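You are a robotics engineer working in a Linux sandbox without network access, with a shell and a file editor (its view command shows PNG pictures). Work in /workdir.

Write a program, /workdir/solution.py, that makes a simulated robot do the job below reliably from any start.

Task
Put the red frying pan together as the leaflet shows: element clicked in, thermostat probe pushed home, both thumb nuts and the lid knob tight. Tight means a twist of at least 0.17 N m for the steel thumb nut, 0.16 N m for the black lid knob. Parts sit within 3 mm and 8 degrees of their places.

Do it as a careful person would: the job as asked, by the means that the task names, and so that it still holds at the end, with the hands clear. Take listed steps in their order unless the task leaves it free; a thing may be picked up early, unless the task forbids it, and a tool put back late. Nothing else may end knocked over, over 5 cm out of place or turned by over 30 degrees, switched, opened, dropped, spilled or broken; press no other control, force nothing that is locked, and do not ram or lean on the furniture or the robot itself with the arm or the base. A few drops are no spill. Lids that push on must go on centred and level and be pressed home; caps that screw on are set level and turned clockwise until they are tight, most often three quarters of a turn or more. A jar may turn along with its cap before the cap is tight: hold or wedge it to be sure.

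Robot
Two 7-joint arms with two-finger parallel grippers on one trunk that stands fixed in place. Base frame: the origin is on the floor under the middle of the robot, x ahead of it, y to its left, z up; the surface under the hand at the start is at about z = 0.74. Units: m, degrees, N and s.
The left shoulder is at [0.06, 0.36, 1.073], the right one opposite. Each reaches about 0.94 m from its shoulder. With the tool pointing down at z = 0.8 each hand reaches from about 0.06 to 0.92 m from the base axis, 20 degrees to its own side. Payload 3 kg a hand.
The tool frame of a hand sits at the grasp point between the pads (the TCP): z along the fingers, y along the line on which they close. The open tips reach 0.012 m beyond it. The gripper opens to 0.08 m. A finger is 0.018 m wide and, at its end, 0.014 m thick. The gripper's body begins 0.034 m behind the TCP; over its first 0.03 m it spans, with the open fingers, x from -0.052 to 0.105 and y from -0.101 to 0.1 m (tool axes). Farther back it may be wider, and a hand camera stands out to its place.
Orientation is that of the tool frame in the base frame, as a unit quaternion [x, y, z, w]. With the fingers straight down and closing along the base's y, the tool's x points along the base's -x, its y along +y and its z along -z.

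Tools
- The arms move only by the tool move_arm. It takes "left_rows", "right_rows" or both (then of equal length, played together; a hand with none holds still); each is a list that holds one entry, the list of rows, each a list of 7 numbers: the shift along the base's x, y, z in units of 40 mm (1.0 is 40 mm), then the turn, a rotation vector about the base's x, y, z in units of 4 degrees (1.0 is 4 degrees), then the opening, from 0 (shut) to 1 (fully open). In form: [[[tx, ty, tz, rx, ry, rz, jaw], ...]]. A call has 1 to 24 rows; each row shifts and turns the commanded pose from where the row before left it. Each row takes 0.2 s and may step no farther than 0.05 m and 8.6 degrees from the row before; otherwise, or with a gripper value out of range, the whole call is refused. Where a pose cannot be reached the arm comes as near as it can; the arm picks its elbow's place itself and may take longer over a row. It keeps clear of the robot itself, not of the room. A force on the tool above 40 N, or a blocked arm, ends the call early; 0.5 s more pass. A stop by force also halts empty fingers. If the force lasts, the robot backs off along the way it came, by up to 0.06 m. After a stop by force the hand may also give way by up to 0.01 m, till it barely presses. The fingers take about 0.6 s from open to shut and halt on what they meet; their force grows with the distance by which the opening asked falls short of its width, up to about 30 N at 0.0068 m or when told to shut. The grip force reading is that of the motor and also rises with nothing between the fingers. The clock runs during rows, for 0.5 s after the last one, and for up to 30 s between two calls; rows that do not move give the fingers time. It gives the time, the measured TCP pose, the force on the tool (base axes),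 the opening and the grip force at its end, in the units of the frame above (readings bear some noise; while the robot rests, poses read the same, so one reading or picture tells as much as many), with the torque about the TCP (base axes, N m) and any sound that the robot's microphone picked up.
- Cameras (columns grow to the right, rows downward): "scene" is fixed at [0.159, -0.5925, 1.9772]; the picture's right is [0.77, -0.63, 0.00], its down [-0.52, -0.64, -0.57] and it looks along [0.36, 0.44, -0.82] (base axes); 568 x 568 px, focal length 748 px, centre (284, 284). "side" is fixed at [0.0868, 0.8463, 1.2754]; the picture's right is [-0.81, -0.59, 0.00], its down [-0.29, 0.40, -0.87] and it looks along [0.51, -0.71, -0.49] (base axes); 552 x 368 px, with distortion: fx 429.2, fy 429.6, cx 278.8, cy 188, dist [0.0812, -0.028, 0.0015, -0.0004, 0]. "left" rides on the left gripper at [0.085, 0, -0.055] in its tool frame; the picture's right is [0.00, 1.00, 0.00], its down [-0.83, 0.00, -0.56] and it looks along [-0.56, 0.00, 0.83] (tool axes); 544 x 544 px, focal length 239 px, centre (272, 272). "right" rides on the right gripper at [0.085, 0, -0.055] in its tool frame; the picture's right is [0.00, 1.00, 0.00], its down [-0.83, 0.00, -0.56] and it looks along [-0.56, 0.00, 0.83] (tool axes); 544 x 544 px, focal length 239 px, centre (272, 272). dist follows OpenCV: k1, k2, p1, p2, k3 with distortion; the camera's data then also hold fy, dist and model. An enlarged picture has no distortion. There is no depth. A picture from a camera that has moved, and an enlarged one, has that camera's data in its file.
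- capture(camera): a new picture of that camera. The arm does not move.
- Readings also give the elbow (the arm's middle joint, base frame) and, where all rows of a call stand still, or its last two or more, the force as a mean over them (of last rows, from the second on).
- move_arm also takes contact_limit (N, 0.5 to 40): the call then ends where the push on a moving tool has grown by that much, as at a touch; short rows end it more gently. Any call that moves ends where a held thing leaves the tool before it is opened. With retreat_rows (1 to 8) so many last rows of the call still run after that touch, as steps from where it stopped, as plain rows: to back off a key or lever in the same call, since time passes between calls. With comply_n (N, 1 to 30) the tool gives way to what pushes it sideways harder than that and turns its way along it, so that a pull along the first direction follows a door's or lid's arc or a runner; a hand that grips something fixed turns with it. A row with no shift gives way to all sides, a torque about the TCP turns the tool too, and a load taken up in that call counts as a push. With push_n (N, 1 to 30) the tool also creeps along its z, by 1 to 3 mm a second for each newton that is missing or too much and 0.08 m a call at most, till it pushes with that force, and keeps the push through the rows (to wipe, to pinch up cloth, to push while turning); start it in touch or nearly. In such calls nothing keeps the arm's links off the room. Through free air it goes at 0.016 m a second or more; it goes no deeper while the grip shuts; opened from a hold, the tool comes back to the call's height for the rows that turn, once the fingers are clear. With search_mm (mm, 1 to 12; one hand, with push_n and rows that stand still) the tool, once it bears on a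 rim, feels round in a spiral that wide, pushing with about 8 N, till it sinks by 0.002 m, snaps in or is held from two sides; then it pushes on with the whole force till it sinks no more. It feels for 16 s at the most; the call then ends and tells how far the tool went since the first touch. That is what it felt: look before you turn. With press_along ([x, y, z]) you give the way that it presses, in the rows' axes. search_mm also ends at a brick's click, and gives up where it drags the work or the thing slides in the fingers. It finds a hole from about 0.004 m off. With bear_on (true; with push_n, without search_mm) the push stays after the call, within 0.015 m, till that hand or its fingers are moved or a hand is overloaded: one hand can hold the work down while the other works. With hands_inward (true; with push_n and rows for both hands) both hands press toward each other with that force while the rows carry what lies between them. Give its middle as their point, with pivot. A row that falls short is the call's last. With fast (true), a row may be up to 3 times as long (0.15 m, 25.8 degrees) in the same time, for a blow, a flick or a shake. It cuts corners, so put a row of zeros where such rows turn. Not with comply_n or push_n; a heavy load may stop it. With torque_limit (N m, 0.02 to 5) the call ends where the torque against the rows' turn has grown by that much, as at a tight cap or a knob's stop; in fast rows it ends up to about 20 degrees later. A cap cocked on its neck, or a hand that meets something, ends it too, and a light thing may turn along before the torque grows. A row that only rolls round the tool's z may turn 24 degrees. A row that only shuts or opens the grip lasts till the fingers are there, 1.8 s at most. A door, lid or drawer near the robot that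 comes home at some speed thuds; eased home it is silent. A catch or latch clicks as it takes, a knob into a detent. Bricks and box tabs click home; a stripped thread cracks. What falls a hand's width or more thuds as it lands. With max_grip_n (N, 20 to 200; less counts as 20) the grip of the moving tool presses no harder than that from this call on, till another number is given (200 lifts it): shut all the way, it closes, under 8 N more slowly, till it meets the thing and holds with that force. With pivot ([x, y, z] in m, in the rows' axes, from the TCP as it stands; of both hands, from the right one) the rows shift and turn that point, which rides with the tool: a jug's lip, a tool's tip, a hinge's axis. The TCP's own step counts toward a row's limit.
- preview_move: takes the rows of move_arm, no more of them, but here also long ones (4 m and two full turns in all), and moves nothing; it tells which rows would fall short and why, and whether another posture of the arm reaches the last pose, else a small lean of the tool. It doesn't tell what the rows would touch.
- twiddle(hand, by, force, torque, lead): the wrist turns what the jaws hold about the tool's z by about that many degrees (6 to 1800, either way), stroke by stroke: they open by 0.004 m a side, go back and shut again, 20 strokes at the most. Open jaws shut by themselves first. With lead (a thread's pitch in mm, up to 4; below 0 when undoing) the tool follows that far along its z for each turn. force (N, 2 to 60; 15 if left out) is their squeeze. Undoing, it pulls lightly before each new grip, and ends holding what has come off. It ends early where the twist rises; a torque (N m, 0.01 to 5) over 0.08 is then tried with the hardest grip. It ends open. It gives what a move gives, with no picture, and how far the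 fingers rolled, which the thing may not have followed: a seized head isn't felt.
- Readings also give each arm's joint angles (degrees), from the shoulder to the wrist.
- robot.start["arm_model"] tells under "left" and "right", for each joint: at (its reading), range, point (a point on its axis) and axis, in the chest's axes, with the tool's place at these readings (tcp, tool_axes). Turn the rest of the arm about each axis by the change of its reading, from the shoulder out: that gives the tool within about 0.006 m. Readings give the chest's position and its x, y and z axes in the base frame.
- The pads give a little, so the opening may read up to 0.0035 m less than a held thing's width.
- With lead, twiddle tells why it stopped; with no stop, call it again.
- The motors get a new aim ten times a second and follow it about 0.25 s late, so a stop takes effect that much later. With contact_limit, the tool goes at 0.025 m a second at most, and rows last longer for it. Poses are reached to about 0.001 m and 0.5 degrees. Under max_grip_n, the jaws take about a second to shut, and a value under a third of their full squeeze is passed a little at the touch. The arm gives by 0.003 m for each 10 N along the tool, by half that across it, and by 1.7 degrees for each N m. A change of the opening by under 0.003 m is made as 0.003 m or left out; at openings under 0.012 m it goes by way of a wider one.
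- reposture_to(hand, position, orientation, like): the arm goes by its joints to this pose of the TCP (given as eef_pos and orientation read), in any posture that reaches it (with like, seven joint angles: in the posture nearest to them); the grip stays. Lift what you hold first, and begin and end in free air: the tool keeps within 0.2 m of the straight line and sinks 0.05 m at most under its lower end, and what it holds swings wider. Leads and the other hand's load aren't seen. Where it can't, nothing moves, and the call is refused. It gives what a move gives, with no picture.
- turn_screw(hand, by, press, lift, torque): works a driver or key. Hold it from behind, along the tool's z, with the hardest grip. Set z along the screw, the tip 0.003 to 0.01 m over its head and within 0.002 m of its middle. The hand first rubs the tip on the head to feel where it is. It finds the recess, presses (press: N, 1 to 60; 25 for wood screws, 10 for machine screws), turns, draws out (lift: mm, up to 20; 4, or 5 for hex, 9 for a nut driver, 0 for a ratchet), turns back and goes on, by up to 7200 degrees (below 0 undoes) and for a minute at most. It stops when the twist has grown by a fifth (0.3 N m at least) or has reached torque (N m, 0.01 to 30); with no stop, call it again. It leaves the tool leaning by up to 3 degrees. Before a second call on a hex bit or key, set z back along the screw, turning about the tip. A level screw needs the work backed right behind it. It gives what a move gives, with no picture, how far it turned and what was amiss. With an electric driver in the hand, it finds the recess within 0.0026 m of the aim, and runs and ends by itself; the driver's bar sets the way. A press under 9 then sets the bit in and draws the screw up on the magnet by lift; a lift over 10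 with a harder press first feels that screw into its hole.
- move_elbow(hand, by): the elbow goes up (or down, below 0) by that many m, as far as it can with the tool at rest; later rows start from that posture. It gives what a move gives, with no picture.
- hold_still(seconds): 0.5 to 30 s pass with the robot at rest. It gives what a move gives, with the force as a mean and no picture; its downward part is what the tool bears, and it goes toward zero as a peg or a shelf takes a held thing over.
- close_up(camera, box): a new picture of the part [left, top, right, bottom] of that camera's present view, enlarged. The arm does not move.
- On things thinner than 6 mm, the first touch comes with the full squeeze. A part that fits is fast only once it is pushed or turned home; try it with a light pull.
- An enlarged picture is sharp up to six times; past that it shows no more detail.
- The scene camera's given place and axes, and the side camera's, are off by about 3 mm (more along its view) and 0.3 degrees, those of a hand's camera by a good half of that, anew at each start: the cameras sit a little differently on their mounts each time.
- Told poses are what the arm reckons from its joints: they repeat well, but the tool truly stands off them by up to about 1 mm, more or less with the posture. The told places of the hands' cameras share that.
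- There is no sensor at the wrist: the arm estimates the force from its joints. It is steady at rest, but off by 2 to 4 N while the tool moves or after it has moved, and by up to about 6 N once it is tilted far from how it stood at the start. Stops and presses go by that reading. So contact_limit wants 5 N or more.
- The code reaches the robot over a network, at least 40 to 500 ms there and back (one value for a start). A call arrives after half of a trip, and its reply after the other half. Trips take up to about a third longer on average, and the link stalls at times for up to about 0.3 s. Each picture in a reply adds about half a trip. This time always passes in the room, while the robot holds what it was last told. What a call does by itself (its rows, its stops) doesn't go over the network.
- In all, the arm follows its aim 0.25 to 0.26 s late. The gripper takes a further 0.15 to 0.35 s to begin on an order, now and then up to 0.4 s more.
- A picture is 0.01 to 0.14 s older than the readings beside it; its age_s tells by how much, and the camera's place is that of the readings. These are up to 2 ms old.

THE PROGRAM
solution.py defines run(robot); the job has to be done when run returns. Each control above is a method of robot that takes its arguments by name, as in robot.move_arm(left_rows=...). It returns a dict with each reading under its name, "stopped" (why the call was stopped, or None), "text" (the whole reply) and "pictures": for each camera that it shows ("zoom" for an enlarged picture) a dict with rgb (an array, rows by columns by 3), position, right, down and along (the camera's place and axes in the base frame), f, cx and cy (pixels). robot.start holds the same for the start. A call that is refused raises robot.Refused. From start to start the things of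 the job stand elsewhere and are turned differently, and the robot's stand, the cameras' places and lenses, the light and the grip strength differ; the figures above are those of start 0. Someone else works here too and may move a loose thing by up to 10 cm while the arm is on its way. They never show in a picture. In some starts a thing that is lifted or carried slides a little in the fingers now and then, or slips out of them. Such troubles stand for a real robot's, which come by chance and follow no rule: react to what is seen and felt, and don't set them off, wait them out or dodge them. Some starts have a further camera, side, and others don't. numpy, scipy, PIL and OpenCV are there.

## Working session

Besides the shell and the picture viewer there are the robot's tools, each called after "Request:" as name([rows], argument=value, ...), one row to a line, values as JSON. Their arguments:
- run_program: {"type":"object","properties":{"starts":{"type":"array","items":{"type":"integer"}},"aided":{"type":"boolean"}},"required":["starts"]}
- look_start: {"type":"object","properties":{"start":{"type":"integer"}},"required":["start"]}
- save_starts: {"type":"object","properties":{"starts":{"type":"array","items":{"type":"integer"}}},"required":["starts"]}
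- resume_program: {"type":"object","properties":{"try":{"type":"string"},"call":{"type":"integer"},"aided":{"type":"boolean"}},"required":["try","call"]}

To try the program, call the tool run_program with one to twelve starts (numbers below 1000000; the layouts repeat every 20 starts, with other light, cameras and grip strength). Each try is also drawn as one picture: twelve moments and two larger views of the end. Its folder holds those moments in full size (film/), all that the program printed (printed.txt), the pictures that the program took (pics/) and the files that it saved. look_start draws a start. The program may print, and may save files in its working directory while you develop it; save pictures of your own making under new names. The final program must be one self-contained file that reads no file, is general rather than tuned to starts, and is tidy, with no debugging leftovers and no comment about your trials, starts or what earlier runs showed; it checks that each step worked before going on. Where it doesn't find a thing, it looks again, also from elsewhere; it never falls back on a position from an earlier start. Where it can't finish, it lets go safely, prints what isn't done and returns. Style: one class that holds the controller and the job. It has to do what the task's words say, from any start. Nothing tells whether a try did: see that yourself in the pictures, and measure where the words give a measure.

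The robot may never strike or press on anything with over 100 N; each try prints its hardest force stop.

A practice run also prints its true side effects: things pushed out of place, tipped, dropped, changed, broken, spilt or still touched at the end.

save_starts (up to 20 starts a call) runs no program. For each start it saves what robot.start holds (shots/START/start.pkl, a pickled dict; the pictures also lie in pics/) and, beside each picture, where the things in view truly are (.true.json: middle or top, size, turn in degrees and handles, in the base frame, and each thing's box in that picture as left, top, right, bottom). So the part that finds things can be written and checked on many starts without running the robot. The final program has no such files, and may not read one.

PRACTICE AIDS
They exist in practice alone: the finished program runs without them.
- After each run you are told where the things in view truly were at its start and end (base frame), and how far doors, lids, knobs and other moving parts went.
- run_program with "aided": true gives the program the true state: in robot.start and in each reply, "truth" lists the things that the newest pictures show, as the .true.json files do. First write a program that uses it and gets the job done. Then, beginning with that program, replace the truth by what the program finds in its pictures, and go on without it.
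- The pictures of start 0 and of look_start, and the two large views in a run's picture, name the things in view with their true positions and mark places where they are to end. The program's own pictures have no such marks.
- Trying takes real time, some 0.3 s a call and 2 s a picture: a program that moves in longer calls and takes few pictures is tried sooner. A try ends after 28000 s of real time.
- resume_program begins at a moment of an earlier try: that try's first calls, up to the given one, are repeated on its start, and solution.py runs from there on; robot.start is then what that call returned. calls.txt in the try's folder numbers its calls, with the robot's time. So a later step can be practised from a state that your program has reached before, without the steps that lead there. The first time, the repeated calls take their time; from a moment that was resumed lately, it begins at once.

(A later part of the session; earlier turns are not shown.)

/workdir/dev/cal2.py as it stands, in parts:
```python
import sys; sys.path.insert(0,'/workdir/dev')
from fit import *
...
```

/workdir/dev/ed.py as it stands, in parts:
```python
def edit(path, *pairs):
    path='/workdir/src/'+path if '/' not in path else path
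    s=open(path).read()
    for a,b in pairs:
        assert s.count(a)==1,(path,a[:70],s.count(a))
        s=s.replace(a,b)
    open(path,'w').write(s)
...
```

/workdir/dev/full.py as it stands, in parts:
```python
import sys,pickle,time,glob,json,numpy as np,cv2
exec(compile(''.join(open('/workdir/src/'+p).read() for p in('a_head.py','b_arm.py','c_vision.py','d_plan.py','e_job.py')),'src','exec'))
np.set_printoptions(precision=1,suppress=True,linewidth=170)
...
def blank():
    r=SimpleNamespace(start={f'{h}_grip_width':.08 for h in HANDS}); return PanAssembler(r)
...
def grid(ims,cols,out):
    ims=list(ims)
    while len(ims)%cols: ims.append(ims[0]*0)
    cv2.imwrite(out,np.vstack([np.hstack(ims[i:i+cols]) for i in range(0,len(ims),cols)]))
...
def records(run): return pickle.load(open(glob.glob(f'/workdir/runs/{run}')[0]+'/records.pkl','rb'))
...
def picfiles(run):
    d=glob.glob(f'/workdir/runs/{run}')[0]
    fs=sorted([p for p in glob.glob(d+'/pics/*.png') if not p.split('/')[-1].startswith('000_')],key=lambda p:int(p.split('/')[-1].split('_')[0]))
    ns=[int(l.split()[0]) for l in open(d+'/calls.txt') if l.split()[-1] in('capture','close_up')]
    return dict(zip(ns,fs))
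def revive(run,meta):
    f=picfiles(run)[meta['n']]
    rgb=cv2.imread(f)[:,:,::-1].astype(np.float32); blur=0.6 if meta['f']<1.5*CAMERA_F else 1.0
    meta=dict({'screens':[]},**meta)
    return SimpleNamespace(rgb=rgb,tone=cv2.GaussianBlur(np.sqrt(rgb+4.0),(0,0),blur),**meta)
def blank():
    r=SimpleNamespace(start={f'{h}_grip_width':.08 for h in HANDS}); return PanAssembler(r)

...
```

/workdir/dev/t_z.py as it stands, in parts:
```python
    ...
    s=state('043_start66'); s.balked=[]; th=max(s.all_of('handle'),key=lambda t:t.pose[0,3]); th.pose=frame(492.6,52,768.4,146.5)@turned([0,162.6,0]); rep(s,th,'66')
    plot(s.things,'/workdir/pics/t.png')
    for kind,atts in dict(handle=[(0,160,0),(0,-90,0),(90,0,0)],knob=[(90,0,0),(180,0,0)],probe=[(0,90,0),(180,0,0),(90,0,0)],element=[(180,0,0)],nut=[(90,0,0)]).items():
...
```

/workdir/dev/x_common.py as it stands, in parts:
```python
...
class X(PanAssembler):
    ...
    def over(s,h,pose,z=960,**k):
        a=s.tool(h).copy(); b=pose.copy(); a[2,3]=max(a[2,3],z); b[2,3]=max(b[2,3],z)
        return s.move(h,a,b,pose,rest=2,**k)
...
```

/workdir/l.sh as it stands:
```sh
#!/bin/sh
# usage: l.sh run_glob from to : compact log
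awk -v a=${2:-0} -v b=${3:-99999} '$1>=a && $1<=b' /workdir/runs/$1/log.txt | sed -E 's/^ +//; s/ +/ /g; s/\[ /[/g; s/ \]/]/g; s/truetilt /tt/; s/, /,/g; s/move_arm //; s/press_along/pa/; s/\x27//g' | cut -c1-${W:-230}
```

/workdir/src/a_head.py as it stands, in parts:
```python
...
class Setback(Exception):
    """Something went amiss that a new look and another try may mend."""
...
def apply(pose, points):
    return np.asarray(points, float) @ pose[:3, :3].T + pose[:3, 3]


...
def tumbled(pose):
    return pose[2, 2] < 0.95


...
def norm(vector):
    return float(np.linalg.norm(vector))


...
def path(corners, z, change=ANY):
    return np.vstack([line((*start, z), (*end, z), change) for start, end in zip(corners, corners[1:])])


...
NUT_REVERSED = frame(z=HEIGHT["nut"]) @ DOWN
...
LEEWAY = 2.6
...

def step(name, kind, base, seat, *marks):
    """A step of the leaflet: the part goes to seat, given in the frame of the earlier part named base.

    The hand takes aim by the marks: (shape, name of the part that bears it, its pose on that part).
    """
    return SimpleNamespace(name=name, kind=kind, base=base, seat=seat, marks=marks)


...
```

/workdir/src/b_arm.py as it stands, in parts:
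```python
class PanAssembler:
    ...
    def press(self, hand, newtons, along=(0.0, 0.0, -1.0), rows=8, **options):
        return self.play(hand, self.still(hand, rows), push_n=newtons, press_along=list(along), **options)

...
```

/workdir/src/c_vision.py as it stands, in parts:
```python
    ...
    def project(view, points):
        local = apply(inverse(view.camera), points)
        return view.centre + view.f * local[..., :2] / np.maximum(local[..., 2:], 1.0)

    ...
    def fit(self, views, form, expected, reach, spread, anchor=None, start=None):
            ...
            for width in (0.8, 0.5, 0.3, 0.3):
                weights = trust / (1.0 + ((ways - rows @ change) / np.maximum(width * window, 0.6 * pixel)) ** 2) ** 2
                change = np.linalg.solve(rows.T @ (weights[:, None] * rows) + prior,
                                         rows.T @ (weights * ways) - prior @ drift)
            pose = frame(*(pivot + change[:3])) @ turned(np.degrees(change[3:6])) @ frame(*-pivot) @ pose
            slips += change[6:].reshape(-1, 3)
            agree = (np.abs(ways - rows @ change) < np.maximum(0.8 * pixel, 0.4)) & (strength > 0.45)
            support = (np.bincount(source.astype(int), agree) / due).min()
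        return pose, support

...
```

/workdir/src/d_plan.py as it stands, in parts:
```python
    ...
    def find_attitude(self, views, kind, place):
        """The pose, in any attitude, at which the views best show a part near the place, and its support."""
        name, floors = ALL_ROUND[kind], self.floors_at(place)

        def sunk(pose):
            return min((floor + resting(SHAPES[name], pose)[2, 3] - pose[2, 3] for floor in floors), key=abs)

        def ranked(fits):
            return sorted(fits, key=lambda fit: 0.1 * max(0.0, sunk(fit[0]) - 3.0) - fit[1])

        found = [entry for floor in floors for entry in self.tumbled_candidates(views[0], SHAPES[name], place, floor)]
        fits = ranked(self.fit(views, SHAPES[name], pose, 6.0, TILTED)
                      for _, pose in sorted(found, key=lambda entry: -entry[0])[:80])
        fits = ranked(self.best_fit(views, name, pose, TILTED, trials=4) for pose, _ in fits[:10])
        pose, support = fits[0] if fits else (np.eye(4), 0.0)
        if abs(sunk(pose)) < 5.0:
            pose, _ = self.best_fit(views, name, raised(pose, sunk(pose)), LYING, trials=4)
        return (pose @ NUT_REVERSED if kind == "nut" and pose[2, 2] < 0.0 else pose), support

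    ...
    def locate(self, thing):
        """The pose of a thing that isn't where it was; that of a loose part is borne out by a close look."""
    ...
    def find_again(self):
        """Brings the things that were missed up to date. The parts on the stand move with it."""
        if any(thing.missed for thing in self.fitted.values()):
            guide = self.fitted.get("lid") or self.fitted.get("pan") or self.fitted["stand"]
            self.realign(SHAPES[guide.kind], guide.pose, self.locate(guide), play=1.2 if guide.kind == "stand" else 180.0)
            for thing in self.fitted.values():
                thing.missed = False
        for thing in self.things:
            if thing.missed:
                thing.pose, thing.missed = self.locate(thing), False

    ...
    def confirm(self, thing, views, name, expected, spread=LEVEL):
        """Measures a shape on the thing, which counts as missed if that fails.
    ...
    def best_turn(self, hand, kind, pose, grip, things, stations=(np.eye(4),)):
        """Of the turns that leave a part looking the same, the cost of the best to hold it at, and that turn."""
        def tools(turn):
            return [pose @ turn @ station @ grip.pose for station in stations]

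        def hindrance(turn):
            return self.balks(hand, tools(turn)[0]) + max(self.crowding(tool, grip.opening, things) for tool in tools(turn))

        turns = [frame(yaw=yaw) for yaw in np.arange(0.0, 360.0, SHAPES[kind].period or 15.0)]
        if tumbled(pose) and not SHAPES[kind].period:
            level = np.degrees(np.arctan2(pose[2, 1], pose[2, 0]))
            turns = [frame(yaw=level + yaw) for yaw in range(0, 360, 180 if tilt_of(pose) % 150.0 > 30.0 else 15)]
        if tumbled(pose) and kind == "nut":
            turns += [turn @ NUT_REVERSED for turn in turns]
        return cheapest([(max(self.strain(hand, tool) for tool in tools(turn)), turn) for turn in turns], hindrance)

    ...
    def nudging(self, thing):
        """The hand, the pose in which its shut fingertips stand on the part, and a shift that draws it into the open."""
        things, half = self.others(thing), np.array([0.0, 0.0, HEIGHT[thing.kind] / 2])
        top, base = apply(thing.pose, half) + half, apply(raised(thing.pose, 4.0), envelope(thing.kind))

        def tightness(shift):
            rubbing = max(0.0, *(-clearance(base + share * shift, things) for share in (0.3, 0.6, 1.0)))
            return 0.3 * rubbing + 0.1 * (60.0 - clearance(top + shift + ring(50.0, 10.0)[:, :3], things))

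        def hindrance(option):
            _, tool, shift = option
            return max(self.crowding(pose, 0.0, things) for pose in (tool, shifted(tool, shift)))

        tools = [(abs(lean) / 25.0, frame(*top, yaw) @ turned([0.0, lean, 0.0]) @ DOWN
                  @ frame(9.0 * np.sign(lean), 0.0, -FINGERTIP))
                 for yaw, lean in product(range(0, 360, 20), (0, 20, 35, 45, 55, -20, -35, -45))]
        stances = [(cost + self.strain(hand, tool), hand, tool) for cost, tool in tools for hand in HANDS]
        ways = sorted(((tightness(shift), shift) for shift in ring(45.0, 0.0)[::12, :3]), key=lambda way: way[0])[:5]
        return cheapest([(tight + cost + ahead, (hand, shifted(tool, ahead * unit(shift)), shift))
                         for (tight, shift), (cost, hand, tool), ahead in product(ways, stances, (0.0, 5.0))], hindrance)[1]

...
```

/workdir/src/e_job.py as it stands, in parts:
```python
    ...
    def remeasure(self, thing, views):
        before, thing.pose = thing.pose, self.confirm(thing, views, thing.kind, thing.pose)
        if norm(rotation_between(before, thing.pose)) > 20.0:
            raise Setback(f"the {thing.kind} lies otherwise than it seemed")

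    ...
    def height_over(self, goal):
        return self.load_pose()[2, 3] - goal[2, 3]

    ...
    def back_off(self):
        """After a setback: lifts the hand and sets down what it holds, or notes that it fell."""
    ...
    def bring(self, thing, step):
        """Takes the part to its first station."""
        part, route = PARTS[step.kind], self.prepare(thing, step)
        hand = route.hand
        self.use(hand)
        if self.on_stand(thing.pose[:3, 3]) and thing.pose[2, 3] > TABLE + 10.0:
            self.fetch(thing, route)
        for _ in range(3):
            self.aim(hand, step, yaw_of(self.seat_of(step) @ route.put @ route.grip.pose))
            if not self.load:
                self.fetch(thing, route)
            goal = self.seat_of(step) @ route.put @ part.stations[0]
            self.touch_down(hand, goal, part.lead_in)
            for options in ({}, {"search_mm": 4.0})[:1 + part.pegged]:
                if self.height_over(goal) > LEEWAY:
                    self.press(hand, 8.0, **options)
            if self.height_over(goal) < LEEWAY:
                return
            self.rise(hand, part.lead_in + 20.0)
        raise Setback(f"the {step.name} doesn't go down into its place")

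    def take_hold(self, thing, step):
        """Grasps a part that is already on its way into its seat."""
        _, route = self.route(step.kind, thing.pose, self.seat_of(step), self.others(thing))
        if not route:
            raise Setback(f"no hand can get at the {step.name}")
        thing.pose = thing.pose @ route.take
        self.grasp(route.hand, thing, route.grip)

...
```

```bash
cd /workdir; sed -i 's/product(ways, stances, (0.0, 5.0))\], hindrance)\[1\]/product(ways, stances, (0, 5, 7))], hindrance)[1]/' src/d_plan.py; cat dev/stopat.py dev/stop.py; W=150 ./l.sh 050_start109 186 215 | head -30; echo 'STOP_AT="lid"' > dev/stopat.py; ./r.sh 050_start109 296 dev/stopat.py dev/stop.py
```

```text
STOP_AT="lid"

class PanAssembler(PanAssembler):
    def fit_part(s, step):
        if step.name == STOP_AT: raise SystemExit
        return super().fit_part(step)
    def work(s):
        with suppress(SystemExit): super().work()
187 369 M nut [187] sup 0.89 [739.8 -204. 774.9] y59.9 t0.2 d[-0.2 0.7 -0.8] err [-0.2 -1. -0.1] y0.0 tt0
187 369 held off [-0.1 -0. -0.2] [0.3 0.3 -0.] w 23.5
188 372 > r {} [707.5 -130.6 876.9] y65.6 t179.7 F [1.4,0.4,2.2] T [0.0,0.14,0.01] w 0.0 STOP:w 7 (right hand): the held thing left the tool; the comm
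188 372 GO FAILED [563.1 186.4 899.7] y89.4 t179.6 at [707.5 -130.6 876.9] y65.6 t179.7 [-2.9,40.5,26.6,93.8,-22.2,50.9,-33.3] []
188 372 SETBACK the right hand was stopped on its way
188 372 BACK_OFF
190 375 LOCATE nut [707.4 -130.6 740.] y65.6 t0.0
192 379 find nut 1 []
196 384 M nut [194,196] sup 0.43 [669.8 -114.1 735.] y-0.0 t3.3 d[0.4 2.6 -5.] err [1.8 2.9 0.] y-0.0 tt90
196 384 attitude nut ([668.2 -124.1 750.9] y-179.1 t87.9,err [0.2 -7.1 15.9] y0.0 tt90) 0.91 10
196 384 == fit_part first nut real 757
200 404 M handle [198,200] sup 0.92 [563.1 186.2 818.6] y89.3 t4.8 d[1.3 1.3 0.1] err [0.4 -1.8 4.6] y0.3 tt4
200 404 M stud [198,200] sup 0.93 [563.2 186.3 854.6] y89.4 t0.0 d[-1.4 -2.6 0.6] 
200 404 fetch nut right grip [0. 0. 16.8] y-0.0 t166.0 w 23.7
202 408 M nut [202] sup 1.00 [636.7 -108.5 739.4] y120.2 t0.0 d[-0.9 -0.6 0.1] err [-1.3 -0.5 -0.6] y-0.0 tt0
204 411 M nut [202,204] sup 1.00 [637.2 -108.2 740.1] y120.2 t0.0 d[0.5 0.3 0.6] err [-0.8 -0.2 0.1] y0.0 tt0
209 418 M nut [209] sup 0.97 [636.7 -108.7 775.2] y120.1 t0.4 d[-0.5 -0.3 -0.7] err [-0.3 -0.7 0.2] y0.0 tt0
209 418 held off [0.6 -0. -0.1] [0.3 -0.3 0.] w 23.8
211 422 M nut [211] sup 0.95 [563.3 186.6 876.2] y89.4 t0.5 d[0.1 -0.1 -2.3] err [0.3 -0.4 0.2] y-0.0 tt1
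211 422 held off [0.5 -0.1 -2.4] [0.1 -0.4 0.] w 23.5
215 429 > r {contact_limit: 6.0} [562.9 186.4 866.4] y89.5 t166.3 F [0.0,1.6,2.9] T [-0.27,0.14,0.03] w 23.5 STOP:w 9 (right hand): the force on the t
215 429 touch_down -1.0 xy [-0.1 0.5]
215 429 let_go [563.1 186.8 847.2] y89.5 t0.3
state at 296 of [0, 5, 18, 63, 89, 115, 143, 169, 196, 296, 308, 320, 332, 344, 356, 368, 380]
```

Request:
resume_program(try="050_start109", call=296, aided=true)

```text
start 109: the program ran to its end; ended at 1724 s after 344 calls; force stops 0; side effects: none; picture: runs/058_start109/film.png
truly, at the start (base frame, m): frying pan stand middle [0.524, 0.077, 0.783], turned -91.0 degrees; reflector dish middle [0.419, 0.42, 0.752], turned -95.0 degrees; red pan middle [0.588, 0.351, 0.772], turned -95.0 degrees; side handle middle [0.477, -0.18, 0.755], turned -91.0 degrees; side handle middle [0.399, -0.178, 0.755], turned -91.0 degrees; round glass lid middle [0.594, -0.306, 0.77], turned -91.0 degrees; grey thermostat probe middle [0.392, -0.289, 0.761], turned 105.0 degrees; heating element middle [0.416, 0.287, 0.755], turned -95.0 degrees; steel thumb nut middle [0.741, -0.203, 0.747], turned 167.0 degrees; steel thumb nut middle [0.575, -0.086, 0.747], turned 45.0 degrees; black lid knob middle [0.366, -0.372, 0.759], turned 96.0 degrees; frying pan leaflet middle [0.845, 0.157, 0.873], turned -80.0 degrees; cream enamel tray middle [0.52, -0.266, 0.746], turned -91.0 degrees; white enamel tray middle [0.512, 0.357, 0.746], turned -95.0 degrees
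truly, at the end (base frame, m): frying pan stand middle [0.523, 0.075, 0.783], turned -91.0 degrees; reflector dish middle [0.562, 0.075, 0.778], turned -139.0 degrees; red pan middle [0.562, 0.073, 0.826], turned -91.0 degrees; side handle middle [0.564, 0.205, 0.829], turned 88.0 degrees; side handle middle [0.559, -0.059, 0.829], turned -93.0 degrees; round glass lid middle [0.594, -0.306, 0.77], turned -91.0 degrees; grey thermostat probe middle [0.392, -0.289, 0.761], turned 105.0 degrees; heating element middle [0.562, 0.075, 0.785], turned -91.0 degrees; steel thumb nut middle [0.559, -0.039, 0.849], turned -90.0 degrees; steel thumb nut middle [0.565, 0.185, 0.849], turned 6.0 degrees; black lid knob middle [0.366, -0.372, 0.759], turned 96.0 degrees
Trying again: the pictures don't show the nut where it was expected
Trying again: the second nut isn't fast yet
Trying again: the second nut isn't fast yet
Trying again: the second nut isn't fast yet
Trying again: the second nut isn't fast yet
Trying again: the second nut isn't fast yet
Trying again: the second nut isn't fast yet
Not done: second nut, lid, knob, probe (the second nut isn't fast yet)
```

```bash
cd /workdir; W=170 ./l.sh 058_start109 | head -70
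```

```text
0 0 == skip real 0
0 0 == skip real 0
0 0 == fit_part dish real 0
0 0 == fit_part element real 0
0 0 == fit_part pan real 0
0 0 == fit_part first handle real 0
0 0 == fit_part second handle real 0
0 0 == fit_part first nut real 0
0 0 == fit_part second nut real 0
0 0 TURN_UP nut [668.2 -124.1 750.9] y-179.1 t87.9
2 743 M nut [2] sup 0.40 [667.8 -113.1 748.4] y-88.1 t0.0 d[0. -3. -3.] err [-0.2 3.9 13.4] y0.0 tt90
2 743 MT tumbled nut [2] sup 0.81 [665.9 -109.7 751.9] y-87.8 t98.0 d[-1.8 0.4 0.5] err [-2.1 7.3 16.9] y-0.0 tt90
4 747 M nut [2,4] sup 0.31 [664.7 -113.3 747.5] y-87.8 t0.0 d[-1.2 -3.6 -4.4] err [-3.3 3.7 12.5] y0.0 tt90
4 747 MT tumbled nut [2,4] sup 0.74 [667.3 -108.8 752.4] y-88.0 t92.3 d[1.3 0.9 0.5] err [-0.7 8.2 17.4] y-0.0 tt90
12 772 > r {contact_limit: 6.0} [664. -70.9 764.] y-60.0 t145.9 F [1.9,-0.1,2.2] T [-0.06,0.09,0.12] w 23.1 STOP:w 12 (right hand): the force on the tool changed by as mu
12 772 let_go [662.6 -66.1 744.5] y119.9 t36.1
14 775 LOCATE nut [662.6 -66.1 744.5] y119.9 t36.1
16 781 find nut 1 [[663.4 -68.6 740.] y-0.0 t0.0 err [-0.6 -0.6 0.] y-0.0 tt180]
20 786 M nut [18,20] sup 1.00 [663.5 -68.6 740.4] y0.0 t0.0 d[0.1 0. 0.4] err [-0.5 -0.6 0.4] y0.0 tt180
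20 786 turned up True [663.5 -68.6 740.4] y0.0 t0.0 err [-0.5 -0.6 0.4] y0.0 tt180
24 792 M handle [22,24] sup 0.93 [561. -36.8 818.7] y-90.7 t4.5 d[-1. 0.1 0.2] err [-1.4 0.2 3.7] y0.3 tt4
24 792 M stud [22,24] sup 0.92 [560.5 -37.9 853.5] y-90.6 t0.0 d[0.4 0.8 -0.5] 
24 792 fetch nut right grip [0. 0. 15.] y-0.0 t180.0 w 23.7
26 796 M nut [26] sup 1.00 [662.7 -68.9 739.6] y150.0 t0.0 d[-0.8 -0.3 -0.8] err [-1.3 -0.9 -0.4] y-0.0 tt180
28 798 M nut [26,28] sup 0.00 [662.7 -68.9 739.6] y150.0 t0.0 d[0. 0. 0.] err [-1.3 -0.9 -0.4] y-0.0 tt180
28 798 MT nut [26,28] sup 0.09 [659.6 -70.2 752.2] y150.4 t9.0 d[-3.1 -1.3 12.6] err [-4.4 -2.2 12.2] y-0.0 tt180
28 798 SETBACK the pictures dont show the nut where it was expected
28 798 BACK_OFF
30 808 LOCATE nut [662.7 -68.9 739.6] y150.0 t0.0
32 813 find nut 1 [[607.6 -51.2 740.] y-0.0 t0.0 err [-56.4 16.8 0.] y0.0 tt180]
36 818 M nut [34,36] sup 1.00 [607. -50.3 740.2] y0.0 t0.2 d[-0.6 0.9 0.2] err [-57. 17.7 0.2] y-0.0 tt180
36 818 == fit_part second nut real 87
36 818 set_aside nut [607. -50.3 740.2] y0.0 t0.2
36 818 aside False [607. -50.3 740.2] y0.0 t0.2
36 818 NUDGE nut [607. -50.3 740.2] y0.0 t0.2
38 836 > r {contact_limit: 6.0} [608.9 -51. 768.] y-20.0 t135.1 F [1.2,-1.7,5.7] T [0.18,-0.04,-0.03] w 0.0 STOP:w 13 (right hand): the force on the tool changed by as mu
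39 839 > r {push_n: 8.0,pa: [0.0,0.0,-1.0]} [608.9 -50.9 767.9] y-19.9 t135.1 F [-1.7,-2.0,7.7] T [0.12,-0.06,-0.08] w 0.0 
40 842 > r {push_n: 8.0,pa: [0.0,0.0,-1.0]} [623.3 -93.2 767.9] y-20.0 t135.0 F [-0.7,1.4,6.8] T [0.0,-0.11,0.09] w 0.0 
42 846 LOCATE nut [613.9 -71.7 740.2] y0.0 t0.2
44 850 find nut 1 [[621.1 -93. 740.] y0.0 t0.0 err [-0.9 -1. 0.] y0.0 tt180]
48 855 M nut [46,48] sup 1.00 [622. -92.8 740.] y0.0 t0.1 d[0.9 0.1 -0.] err [0. -0.8 -0.] y-0.0 tt180
48 855 nudged True [622. -92.8 740.] y0.0 t0.1 err [0. -0.8 -0.] y-0.0 tt180
52 862 M handle [50,52] sup 0.89 [560.7 -36.7 818.9] y-90.6 t4.3 d[-0.8 0.4 0.4] err [-1.6 0.3 3.9] y0.4 tt4
52 862 M stud [50,52] sup 0.92 [560.6 -37.9 853.5] y-90.6 t0.0 d[0.6 0.6 -0.5] 
52 862 fetch nut right grip [0. 0. 17.7] y-0.0 t154.0 w 23.7
54 866 M nut [54] sup 1.00 [621.3 -92.4 739.1] y150.0 t0.0 d[-0.7 0.4 -0.9] err [-0.7 -0.4 -0.9] y-0.0 tt180
56 869 M nut [54,56] sup 0.99 [621.4 -92.5 740.] y150.0 t0.0 d[0. -0. 1.] err [-0.6 -0.5 0.] y0.0 tt180
62 878 M nut [62] sup 0.98 [621.2 -92.5 775.1] y150.0 t0.6 d[0.1 0.1 -0.4] err [-0.8 -0.5 0.1] y-0.0 tt180
62 878 held off [-0. 0. -0.4] [0.4 -0.4 0.5] w 23.8
64 881 M nut [64] sup 1.00 [560.6 -38.5 878.8] y89.3 t0.3 d[0.1 -0.4 0.] err [-0.4 -0.5 0.8] y-0.0 tt179
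64 881 held off [-0.4 -0. -0.4] [0.2 -0.1 0.5] w 23.8
68 888 touch_down -3.1 xy [0.3 -0.3]
68 888 let_go [560.8 -38.3 845.1] y89.6 t0.1
72 895 M nut [72] sup 1.00 [560.6 -37.6 841.5] y134.6 t0.0 d[-0.2 0.7 -3.6] err [-0.4 -0.6 -0.5] y0.0 tt180
74 897 M nut [72,74] sup 0.94 [560.6 -37.3 842.3] y134.6 t0.0 d[0. 0.3 0.8] err [-0.4 -0.3 0.3] y-0.0 tt180
101 997 > twiddle r {by: 120.0,force: 60.0,lead: 1.0,torque: 0.51} [560.5 -38. 857.] y14.5 t179.6 F [2.3,0.9,1.7] T [-0.01,0.23,-0.09] w 38.1 {fingers rolled: 120.0}
107 1004 M nut [105,107] sup 0.84 [560.5 -38.1 842.2] y134.6 t0.0 d[-0.1 -0.8 -0.] err [-0.5 -1.1 0.2] y-0.0 tt180
107 1004 inspect second nut True [0.2 -0. -0.] tilt 0.0
107 1004 SETBACK the second nut isnt fast yet
107 1004 BACK_OFF
109 1008 == fit_part second nut real 352
111 1013 M nut [111] sup 1.00 [560.1 -38.1 841.3] y134.6 t0.0 d[-0.4 -0. -0.9] err [-0.9 -1.1 -0.7] y-0.0 tt180
113 1015 M nut [111,113] sup 0.94 [560.2 -37.9 841.9] y134.6 t0.0 d[0.1 0.3 0.6] err [-0.8 -0.9 -0.1] y0.0 tt180
138 1113 > twiddle r {by: 120.0,force: 60.0,lead: 1.0,torque: 0.51} [560.7 -38.6 857.2] y14.4 t179.7 F [0.9,2.1,3.0] T [-0.28,0.12,-0.08] w 38.1 {fingers rolled: 120.0}
144 1120 M nut [142,144] sup 0.84 [560.7 -38.3 842.2] y134.6 t0.0 d[0.4 -0.5 -0.] err [-0.3 -0.3 0.2] y0.0 tt180
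144 1120 inspect second nut True [0.4 0.1 -0.] tilt 0.0
144 1120 SETBACK the second nut isnt fast yet
144 1120 BACK_OFF
146 1124 == fit_part second nut real 531
148 1129 M nut [148] sup 1.00 [560. -38.2 841.3] y134.6 t0.0 d[-0.7 0.2 -0.9] err [-1. -0.2 -0.7] y0.0 tt180
```

```bash
cd /workdir; cat > /tmp/v6.py <<'E'
import sys; sys.path.insert(0,'/workdir/dev')
from full import *
ims=[]; s=blank()
for run,ns in [('058_start109',(20,56,62,74)),('050_start109',(204,209,222)),('058_start109',(4,))]:
    for n in ns:
        r=[r for r in records(run) if r['n']<=n and r['what']=='measure' and 'nut' in r['name']][-1]
        v=revive(run,r['views'][-1]); u=s.project(v,apply(r['result'],(0,0,7))); k=v.f*20/norm(v.camera[:3,3]-r['result'][:3,3])
        im=cv2.getRectSubPix(v.rgb[:,:,::-1].astype(np.uint8).copy(),(int(2*k),int(2*k)),tuple(float(x) for x in u)); im=cv2.resize(im,(380,380),interpolation=cv2.INTER_CUBIC); cv2.putText(im,f'{run[:3]}@{n}',(5,20),0,.6,(0,255,0),2); ims.append(im)
grid(ims,4,'/workdir/pics/t.png')
E
python3 /tmp/v6.py; W=170 ./l.sh 050_start109 215 262 | head -12; grep -h "touch_down" runs/050_*/log.txt | wc -l;  for f in runs/050_*/log.txt; do awk '/== fit_part/{k=$5 $6} /touch_down/{if(k~/nut/) printf "%s ", $4}' $f; done
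```

```text
215 429 > r {contact_limit: 6.0} [562.9 186.4 866.4] y89.5 t166.3 F [0.0,1.6,2.9] T [-0.27,0.14,0.03] w 23.5 STOP:w 9 (right hand): the force on the tool changed by as mu
215 429 touch_down -1.0 xy [-0.1 0.5]
215 429 let_go [563.1 186.8 847.2] y89.5 t0.3
219 436 M nut [219] sup 1.00 [562.6 186.5 847.1] y149.5 t0.0 d[-0.5 -0.3 -0.1] err [-0.4 -0.5 -0.9] y-0.0 tt0
221 438 M nut [219,221] sup 1.00 [562.6 186.5 847.5] y149.5 t0.0 d[-0. 0.1 0.4] err [-0.4 -0.5 -0.5] y-0.0 tt0
129
0.5 0.6 -0.1 0.1 -0.4 -0.1 0.1 0.1 0.2 0.0 -0.4 9.3 10.2 11.1 0.2 5.2 0.2 0.1 0.1 0.2 0.1 -1.0 0.3 -0.0 1.2 0.5 Traceback (most recent call last):
  File "/tmp/v6.py", line 7, in <module>
    v=revive(run,r['views'][-1]); u=s.project(v,apply(r['result'],(0,0,7))); k=v.f*20/norm(v.camera[:3,3]-r['result'][:3,3])
  File "/workdir/dev/full.py", line 37, in revive
    f=picfiles(run)[meta['n']]
      ~~~~~~~~~~~~~^^^^^^^^^^^
KeyError: 56
```

View /workdir/pics/t.png

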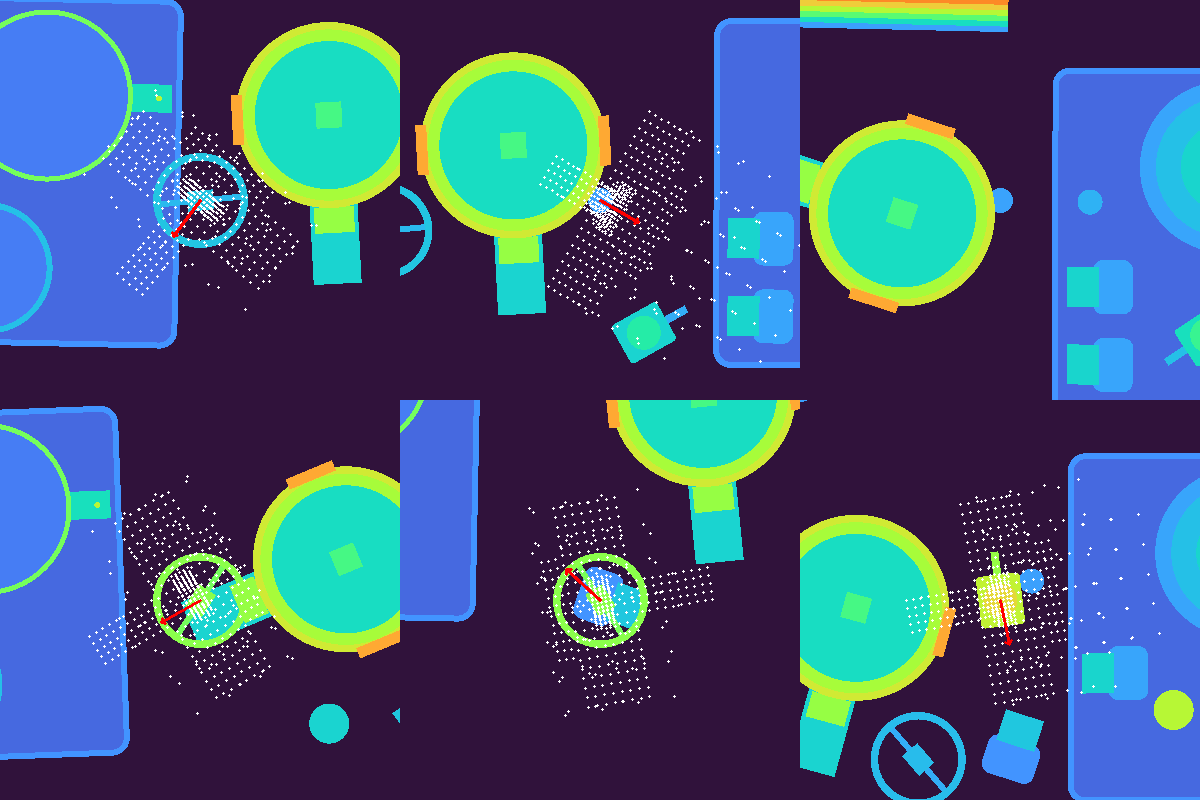

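```bash
cd /workdir; head -3 runs/058_start109/calls.txt; sed -n 295,300p runs/058_start109/calls.txt; ls runs/058_start109/pics | head -8; ls runs/058_start109/pics/*.png | wc -l;  grep -cE "capture|close_up" runs/058_start109/calls.txt
```

```text
1 0.1 s close_up
2 0.3 s close_up
3 4.0 s move_arm
295 736.6 s move_arm
296 736.7 s close_up
297 743.0 s move_arm
298 743.1 s close_up
299 747.0 s move_arm
300 747.1 s close_up
340_zoom.json
340_zoom.png
343_zoom.json
343_zoom.png
345_zoom.json
345_zoom.png
357_zoom.json
357_zoom.png
50
123
```

```bash
cd /workdir; ls runs/058_start109/pics/*.png | xargs -n1 basename | tr '\n' ' '; echo; awk '$1>296 && /capture|close_up/{printf "%d ", $1-296}' runs/058_start109/calls.txt
```

```text
340_zoom.png 343_zoom.png 345_zoom.png 357_zoom.png 360_zoom.png 362_zoom.png 364_zoom.png 366_zoom.png 368_zoom.png 370_zoom.png 374_zoom.png 376_zoom.png 378_zoom.png 387_zoom.png 389_zoom.png 391_zoom.png 393_zoom.png 395_zoom.png 397_zoom.png 399_zoom.png 406_zoom.png 408_zoom.png 416_zoom.png 418_zoom.png 451_zoom.png 453_zoom.png 457_zoom.png 459_zoom.png 490_zoom.png 492_zoom.png 496_zoom.png 498_zoom.png 533_zoom.png 535_zoom.png 539_zoom.png 541_zoom.png 577_zoom.png 579_zoom.png 583_zoom.png 585_zoom.png 613_zoom.png 615_zoom.png 619_zoom.png 621_zoom.png 653_zoom.png 655_zoom.png 659_zoom.png 661_zoom.png 694_zoom.png 696_zoom.png 
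2 4 16 18 20 22 24 26 28 32 34 36 44 46 48 50 52 54 56 62 64 72 74 105 107 111 113 142 144 148 150 183 185 189 191 225 227 231 233 260 262 266 268 298 300 304 306 338 340 
```

```bash
cd /workdir; python3 - <<'E'
import sys; sys.path.insert(0,'/workdir/dev')
from full import *
fs=['runs/058_start109/pics/%d_zoom.png'%n for n in(362,399,406,418)]+[picfiles('050_start109')[n] for n in(202,204,209,221)]
grid([cv2.resize(cv2.imread(f),(400,400)) for f in fs],4,'pics/t.png')
E
```

```text
(no output)
```

View /workdir/pics/t.png

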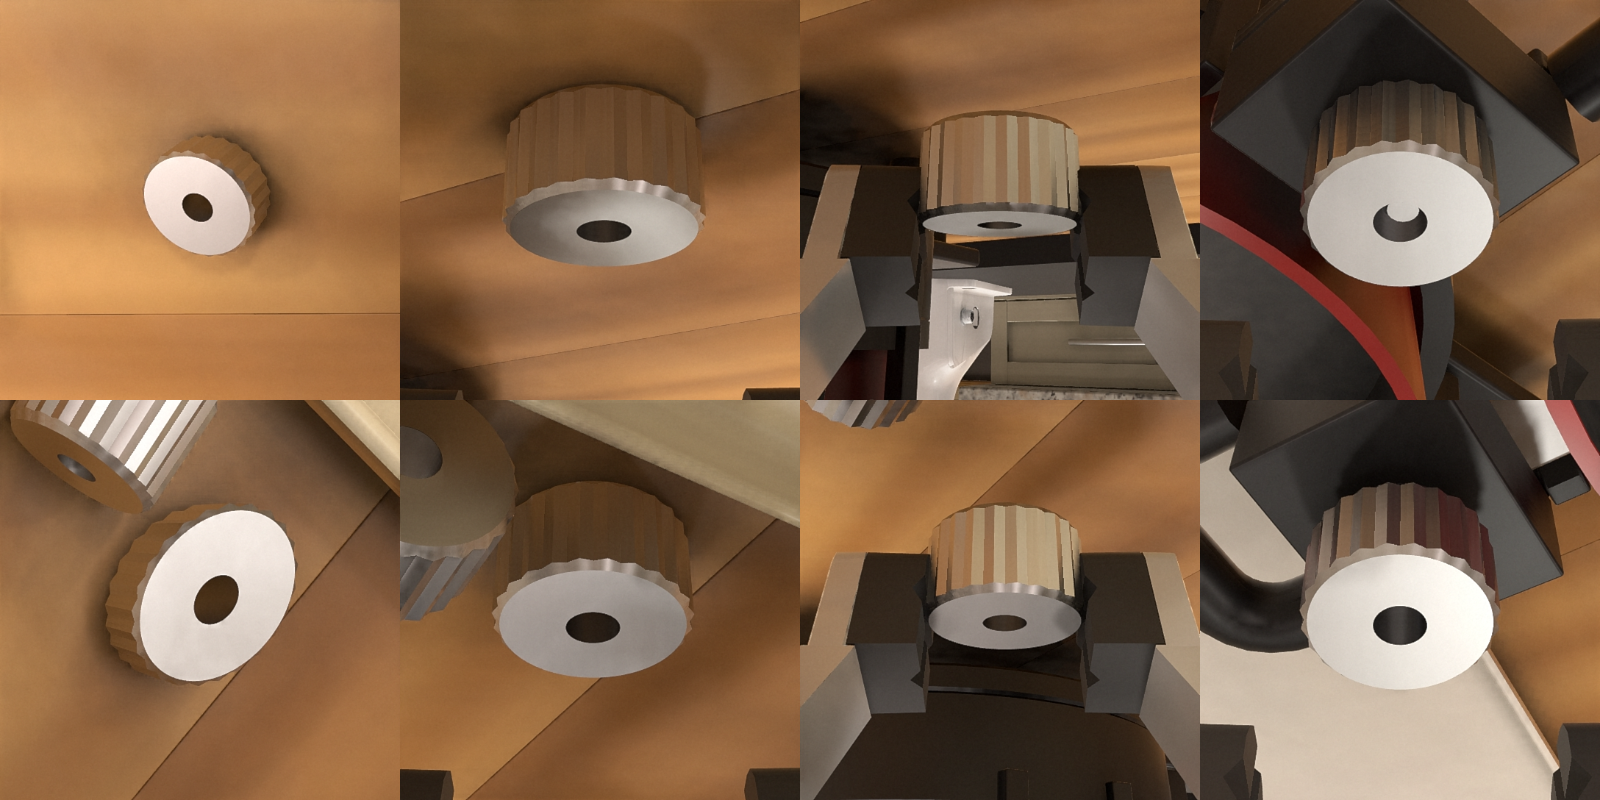

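```bash
cd /workdir; cat > /tmp/e.py <<'E'
import sys; sys.path.insert(0,'/workdir/dev')
from ed import *
edit('a_head.py',('''def step(name, kind, base, seat, *marks):''','''def as_before(thing, pose):
    """A nut looks the same from both ends, so it is taken to lie the way up that it did."""
    return pose @ NUT_REVERSED if thing.kind == "nut" and pose[:3, 2] @ thing.pose[:3, 2] < 0.0 else pose


def step(name, kind, base, seat, *marks):'''))
edit('d_plan.py',('''        return (pose @ NUT_REVERSED if kind == "nut" and pose[2, 2] < 0.0 else pose), support''','''        return pose, support'''),
('''        if tumbled(pose) and kind == "nut":
            turns += [turn @ NUT_REVERSED for turn in turns]
''',''),
('''thing.pose, thing.missed = self.locate(thing), False''','''thing.pose, thing.missed = as_before(thing, self.locate(thing)), False'''))
edit('e_job.py',('''thing.pose, self.confirm(thing, views, thing.kind, thing.pose)''','''thing.pose, as_before(thing, self.confirm(thing, views, thing.kind, thing.pose))'''),
('''            if self.height_over(goal) < LEEWAY:
                return
''','''            if step.kind == "nut" and self.height_over(goal) < -1.5:
                self.feel_thread(hand, goal)
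            if self.height_over(goal) < LEEWAY:
                return
'''),
('''    def take_hold(self, thing, step):''','''    def feel_thread(self, hand, goal):
        """A nut that slides down its stud is the wrong way up; it is set down to be turned over."""
        self.press(hand, 6.0)
        if self.height_over(goal) < -3.5:
            nut = self.load
            self.back_off()
            nut.pose = nut.pose @ NUT_REVERSED
            raise Setback("the nut is the wrong way up")

    def take_hold(self, thing, step):'''))
E
python3 /tmp/e.py;  ./r.sh 058_start109 36 dev/stopat.py dev/stop.py
```

```text
state at 36 of [0, 36, 109, 146, 187, 229, 264, 302]
```

Request:
resume_program(try="058_start109", call=332, aided=true)

```text
start 109: the program ran to its end; ended at 1612 s after 276 calls; force stops 0; side effects: none; picture: runs/059_start109/film.png
truly, at the start (base frame, m): frying pan stand middle [0.524, 0.077, 0.783], turned -91.0 degrees; reflector dish middle [0.419, 0.42, 0.752], turned -95.0 degrees; red pan middle [0.588, 0.351, 0.772], turned -95.0 degrees; side handle middle [0.477, -0.18, 0.755], turned -91.0 degrees; side handle middle [0.399, -0.178, 0.755], turned -91.0 degrees; round glass lid middle [0.594, -0.306, 0.77], turned -91.0 degrees; grey thermostat probe middle [0.392, -0.289, 0.761], turned 105.0 degrees; heating element middle [0.416, 0.287, 0.755], turned -95.0 degrees; steel thumb nut middle [0.741, -0.203, 0.747], turned 167.0 degrees; steel thumb nut middle [0.575, -0.086, 0.747], turned 45.0 degrees; black lid knob middle [0.366, -0.372, 0.759], turned 96.0 degrees; frying pan leaflet middle [0.845, 0.157, 0.873], turned -80.0 degrees; cream enamel tray middle [0.52, -0.266, 0.746], turned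 -91.0 degrees; white enamel tray middle [0.512, 0.357, 0.746], turned -95.0 degrees
truly, at the end (base frame, m): frying pan stand middle [0.524, 0.076, 0.783], turned -90.0 degrees; red pan middle [0.563, 0.075, 0.826], turned -91.0 degrees; side handle middle [0.563, 0.206, 0.829], turned 89.0 degrees; side handle middle [0.562, -0.056, 0.829], turned -91.0 degrees; round glass lid middle [0.594, -0.306, 0.77], turned -91.0 degrees; grey thermostat probe middle [0.392, -0.289, 0.761], turned 105.0 degrees; steel thumb nut middle [0.373, -0.086, 0.747], turned -136.0 degrees; steel thumb nut middle [0.564, 0.187, 0.849], turned 6.0 degrees; black lid knob middle [0.366, -0.372, 0.759], turned 96.0 degrees
Trying again: the fingers missed the nut
Trying again: the left hand was stopped on its way
Trying again: the nut is the wrong way up
Trying again: the left hand met something on its way down
Trying again: the left hand met something on its way down
Trying again: the pictures don't show the nut where it was expected
Trying again: the left hand was stopped on its way
Not done: second nut, lid, knob, probe (the nut is the wrong way up)
```

```bash
cd /workdir; W=140 ./l.sh 059_start109 | grep -v "== fit_part.* real 0" | grep -vE " M nut|twisted" | head -70
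```

```text
0 0 == skip real 0
0 0 == skip real 0
0 0 set_aside nut [607. -50.3 740.2] y0.0 t0.2
0 0 aside False [607. -50.3 740.2] y0.0 t0.2
0 0 NUDGE nut [607. -50.3 740.2] y0.0 t0.2
3 839 > r {push_n: 8.0,pa: [0.0,0.0,-1.0]} [609.3 -50.5 753.9] y-20.1 t134.8 F [-2.2,-2.2,7.3] T [-0.07,-0.04,0.03] w 0.0 
4 842 > r {push_n: 8.0,pa: [0.0,0.0,-1.0]} [622.3 -92. 754.2] y-20.0 t134.8 F [-0.4,3.2,6.9] T [0.0,0.04,0.07] w 0.0 
6 846 LOCATE nut [613.9 -71.7 740.2] y0.0 t0.2
8 849 find nut 1 []
8 849 find nut 1 []
12 856 attitude nut ([704.1 -120.2 751.9] y-103.8 t90.7,err [-1.9 5.8 14.9] y0.0 tt90) 0.88 10
12 856 nudged True [707.1 -133.9 751.8] y-103.8 t89.3 err [1.1 -7.9 14.8] y0.0 tt90
12 856 TURN_UP nut [707.1 -133.9 751.8] y-103.8 t89.3
14 882 MT tumbled nut [14] sup 0.88 [707.8 -134.1 751.7] y-76.4 t91.6 d[0.7 -0.3 -0.1] err [1.8 -8.1 14.7] y0.0 tt90
16 885 MT tumbled nut [14,16] sup 0.68 [707.3 -134.3 751.7] y-76.9 t91.1 d[-0.5 -0.2 0.] err [1.3 -8.3 14.7] y-0.0 tt90
19 897 > r {} [709.1 -134.3 773.9] y-77.1 t160.9 F [1.0,0.6,4.2] T [-0.16,0.19,0.02] w 0.0 STOP:w 6 (right hand): the held thing left the to
19 897 close_on 23.7 got 0.0 stopped in row 6 (right hand): the held thing left the tool; the commanded pose is now the measured one [709.1 
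20 898 SETBACK the fingers missed the nut
20 898 BACK_OFF
22 902 LOCATE nut [707.3 -134.3 751.7] y-76.9 t91.1
24 906 find nut 1 []
28 912 attitude nut ([708.2 -126.9 752.5] y-78.1 t94.4,err [2.2 -7.9 14.5] y0.0 tt90) 0.75 13
28 912 == fit_part second nut real 122
28 912 TURN_UP nut [708.2 -126.9 752.5] y-78.1 t94.4
33 944 MT tumbled nut [33] sup 0.90 [710.2 -125.6 751.5] y113.7 t92.3 d[2. 1.3 -1.] err [4.2 -6.6 13.5] y-0.0 tt90
35 947 MT tumbled nut [33,35] sup 0.84 [709.7 -126.4 751.5] y113.8 t90.3 d[-0.5 -0.9 -0.] err [3.7 -7.4 13.5] y-0.0 tt90
42 967 > l {contact_limit: 6.0} [351.2 -31.3 764.2] y-90.0 t137.8 F [-0.8,-1.1,1.6] T [-0.12,-0.25,0.06] w 11.6 STOP:w 11 (left hand): the f
42 967 let_go [351.4 -21.2 744.9] y89.9 t27.7
44 970 LOCATE nut [351.4 -21.2 744.9] y89.9 t27.7
46 976 find nut 1 [[355.7 -7. 740.] y-0.0 t0.0 err [0.7 -0. 0.] y-0.0 tt0]
50 981 turned up True [355.9 -7.1 739.6] y0.0 t0.3 err [0.9 -0.1 -0.4] y0.0 tt0
54 988 M handle [52,54] sup 0.92 [562.5 -36.2 818.3] y-90.8 t4.7 d[0.9 0.9 -0.2] err [0.1 0.8 3.3] y0.2 tt4
54 988 M stud [52,54] sup 0.67 [562.3 -37.4 854.3] y-90.6 t0.0 d[0.8 0.8 0.3] 
54 988 fetch nut left grip [0. 0. 21.3] y-0.0 t180.0 w 23.7
63 1002 held off [0.2 -0. 0.4] [-0.1 0.7 0.3] w 23.5
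64 1005 > l {} [562.4 -37.3 899.2] y-90.8 t179.4 F [-0.8,-0.6,1.9] T [-0.04,-0.14,0.03] w 0.0 STOP:w 12 (left hand): the held thing left the
64 1005 GO FAILED [562.3 -37. 899.1] y-90.8 t179.3 at [562.4 -37.3 899.2] y-90.8 t179.4 [16.0,29.9,24.2,106.5,-15.5,46.6,-42.8] []
64 1005 SETBACK the left hand was stopped on its way
64 1005 BACK_OFF
66 1008 LOCATE nut [562.2 -37.4 740.] y-90.7 t0.0
68 1013 find nut 1 []
68 1013 find nut 1 []
74 1029 attitude nut ([598.4 -119.2 761.6] y-82.9 t86.1,err [167.4 -101.2 21.6] y-0.0 tt180) 0.25 13
78 1049 attitude nut ([658.6 -117.4 790.3] y-80.2 t84.9,err [227.6 -99.4 50.3] y0.0 tt180) 0.38 14
82 1071 attitude nut ([532.6 -44.9 795.5] y-10.5 t111.8,err [101.6 -26.9 55.5] y-0.0 tt180) 0.52 14
86 1093 attitude nut ([585.2 -32.2 783.] y136.4 t136.8,err [154.2 -14.2 43.] y0.0 tt180) 0.04 12
90 1114 attitude nut ([540.8 -14.5 766.] y99.3 t127.2,err [109.8 3.5 26.] y-0.0 tt180) 0.3 11
104 1152 find nut 1 [[431.2 -17.6 740.] y-0.0 t0.0 err [0.2 0.4 0.] y-0.0 tt180]
108 1160 == fit_part second nut real 392
114 1174 M handle [112,114] sup 0.90 [561.1 -37.1 818.7] y-90.5 t4.6 d[-2.2 -0.5 0.2] err [-1.2 -0.1 3.7] y0.5 tt4
114 1174 M stud [112,114] sup 0.88 [560.5 -38.2 853.7] y-90.6 t0.0 d[0.2 0.8 -0.3] 
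114 1174 fetch nut right grip [0. 0. 15.] y-0.0 t180.0 w 23.7
125 1190 held off [0.2 -0. -0.7] [0.3 0.1 0.1] w 23.8
127 1193 held off [0.3 -0.1 -0.8] [0.2 0.1 0.1] w 23.8
129 1198 touch_down -3.8 xy [0.4 -0.1]
130 1200 > r {push_n: 6.0,pa: [0.0,0.0,-1.0]} [560.8 -38.4 857.2] y74.2 t180.0 F [-0.5,-0.2,5.2] T [-0.12,-0.07,0.13] w 23.8 
130 1200 BACK_OFF
134 1211 > r {contact_limit: 6.0} [439.2 -20. 755.2] y29.7 t179.5 F [2.2,2.4,1.1] T [-0.21,0.17,0.08] w 23.8 STOP:w 17 (right hand): the for
134 1211 let_go [439.5 -20. 739.4] y29.7 t0.3
136 1214 SETBACK the nut is the wrong way up
136 1214 BACK_OFF
138 1217 LOCATE nut [439.6 -19.9 753.4] y29.7 t179.7
140 1220 find nut 1 [[439. -19.5 740.] y-0.0 t0.0 err [-0. -0.5 0.] y-0.0 tt180]
144 1224 == fit_part second nut real 466
144 1224 TURN_UP nut [439.4 -19.8 754.1] y0.0 t180.0
147 1247 MT tumbled nut [147] sup 0.81 [439.5 -19.2 753.3] y39.4 t177.1 d[0.1 0.5 -0.8] err [0.5 -0.2 13.3] y-0.0 tt180
149 1250 MT tumbled nut [147,149] sup 0.85 [440.3 -19.1 753.1] y39.5 t179.2 d[0.6 -0. 0.1] err [1.3 -0.1 13.1] y0.0 tt180
153 1260 > l {contact_limit: 8.0} [438.5 -21.7 754.6] y39.7 t160.9 F [-0.1,0.2,1.9] T [-0.11,-0.06,0.13] w 39.1 STOP:w 12 (left hand): the f
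153 1260 SETBACK the left hand met something on its way down
153 1260 BACK_OFF
```

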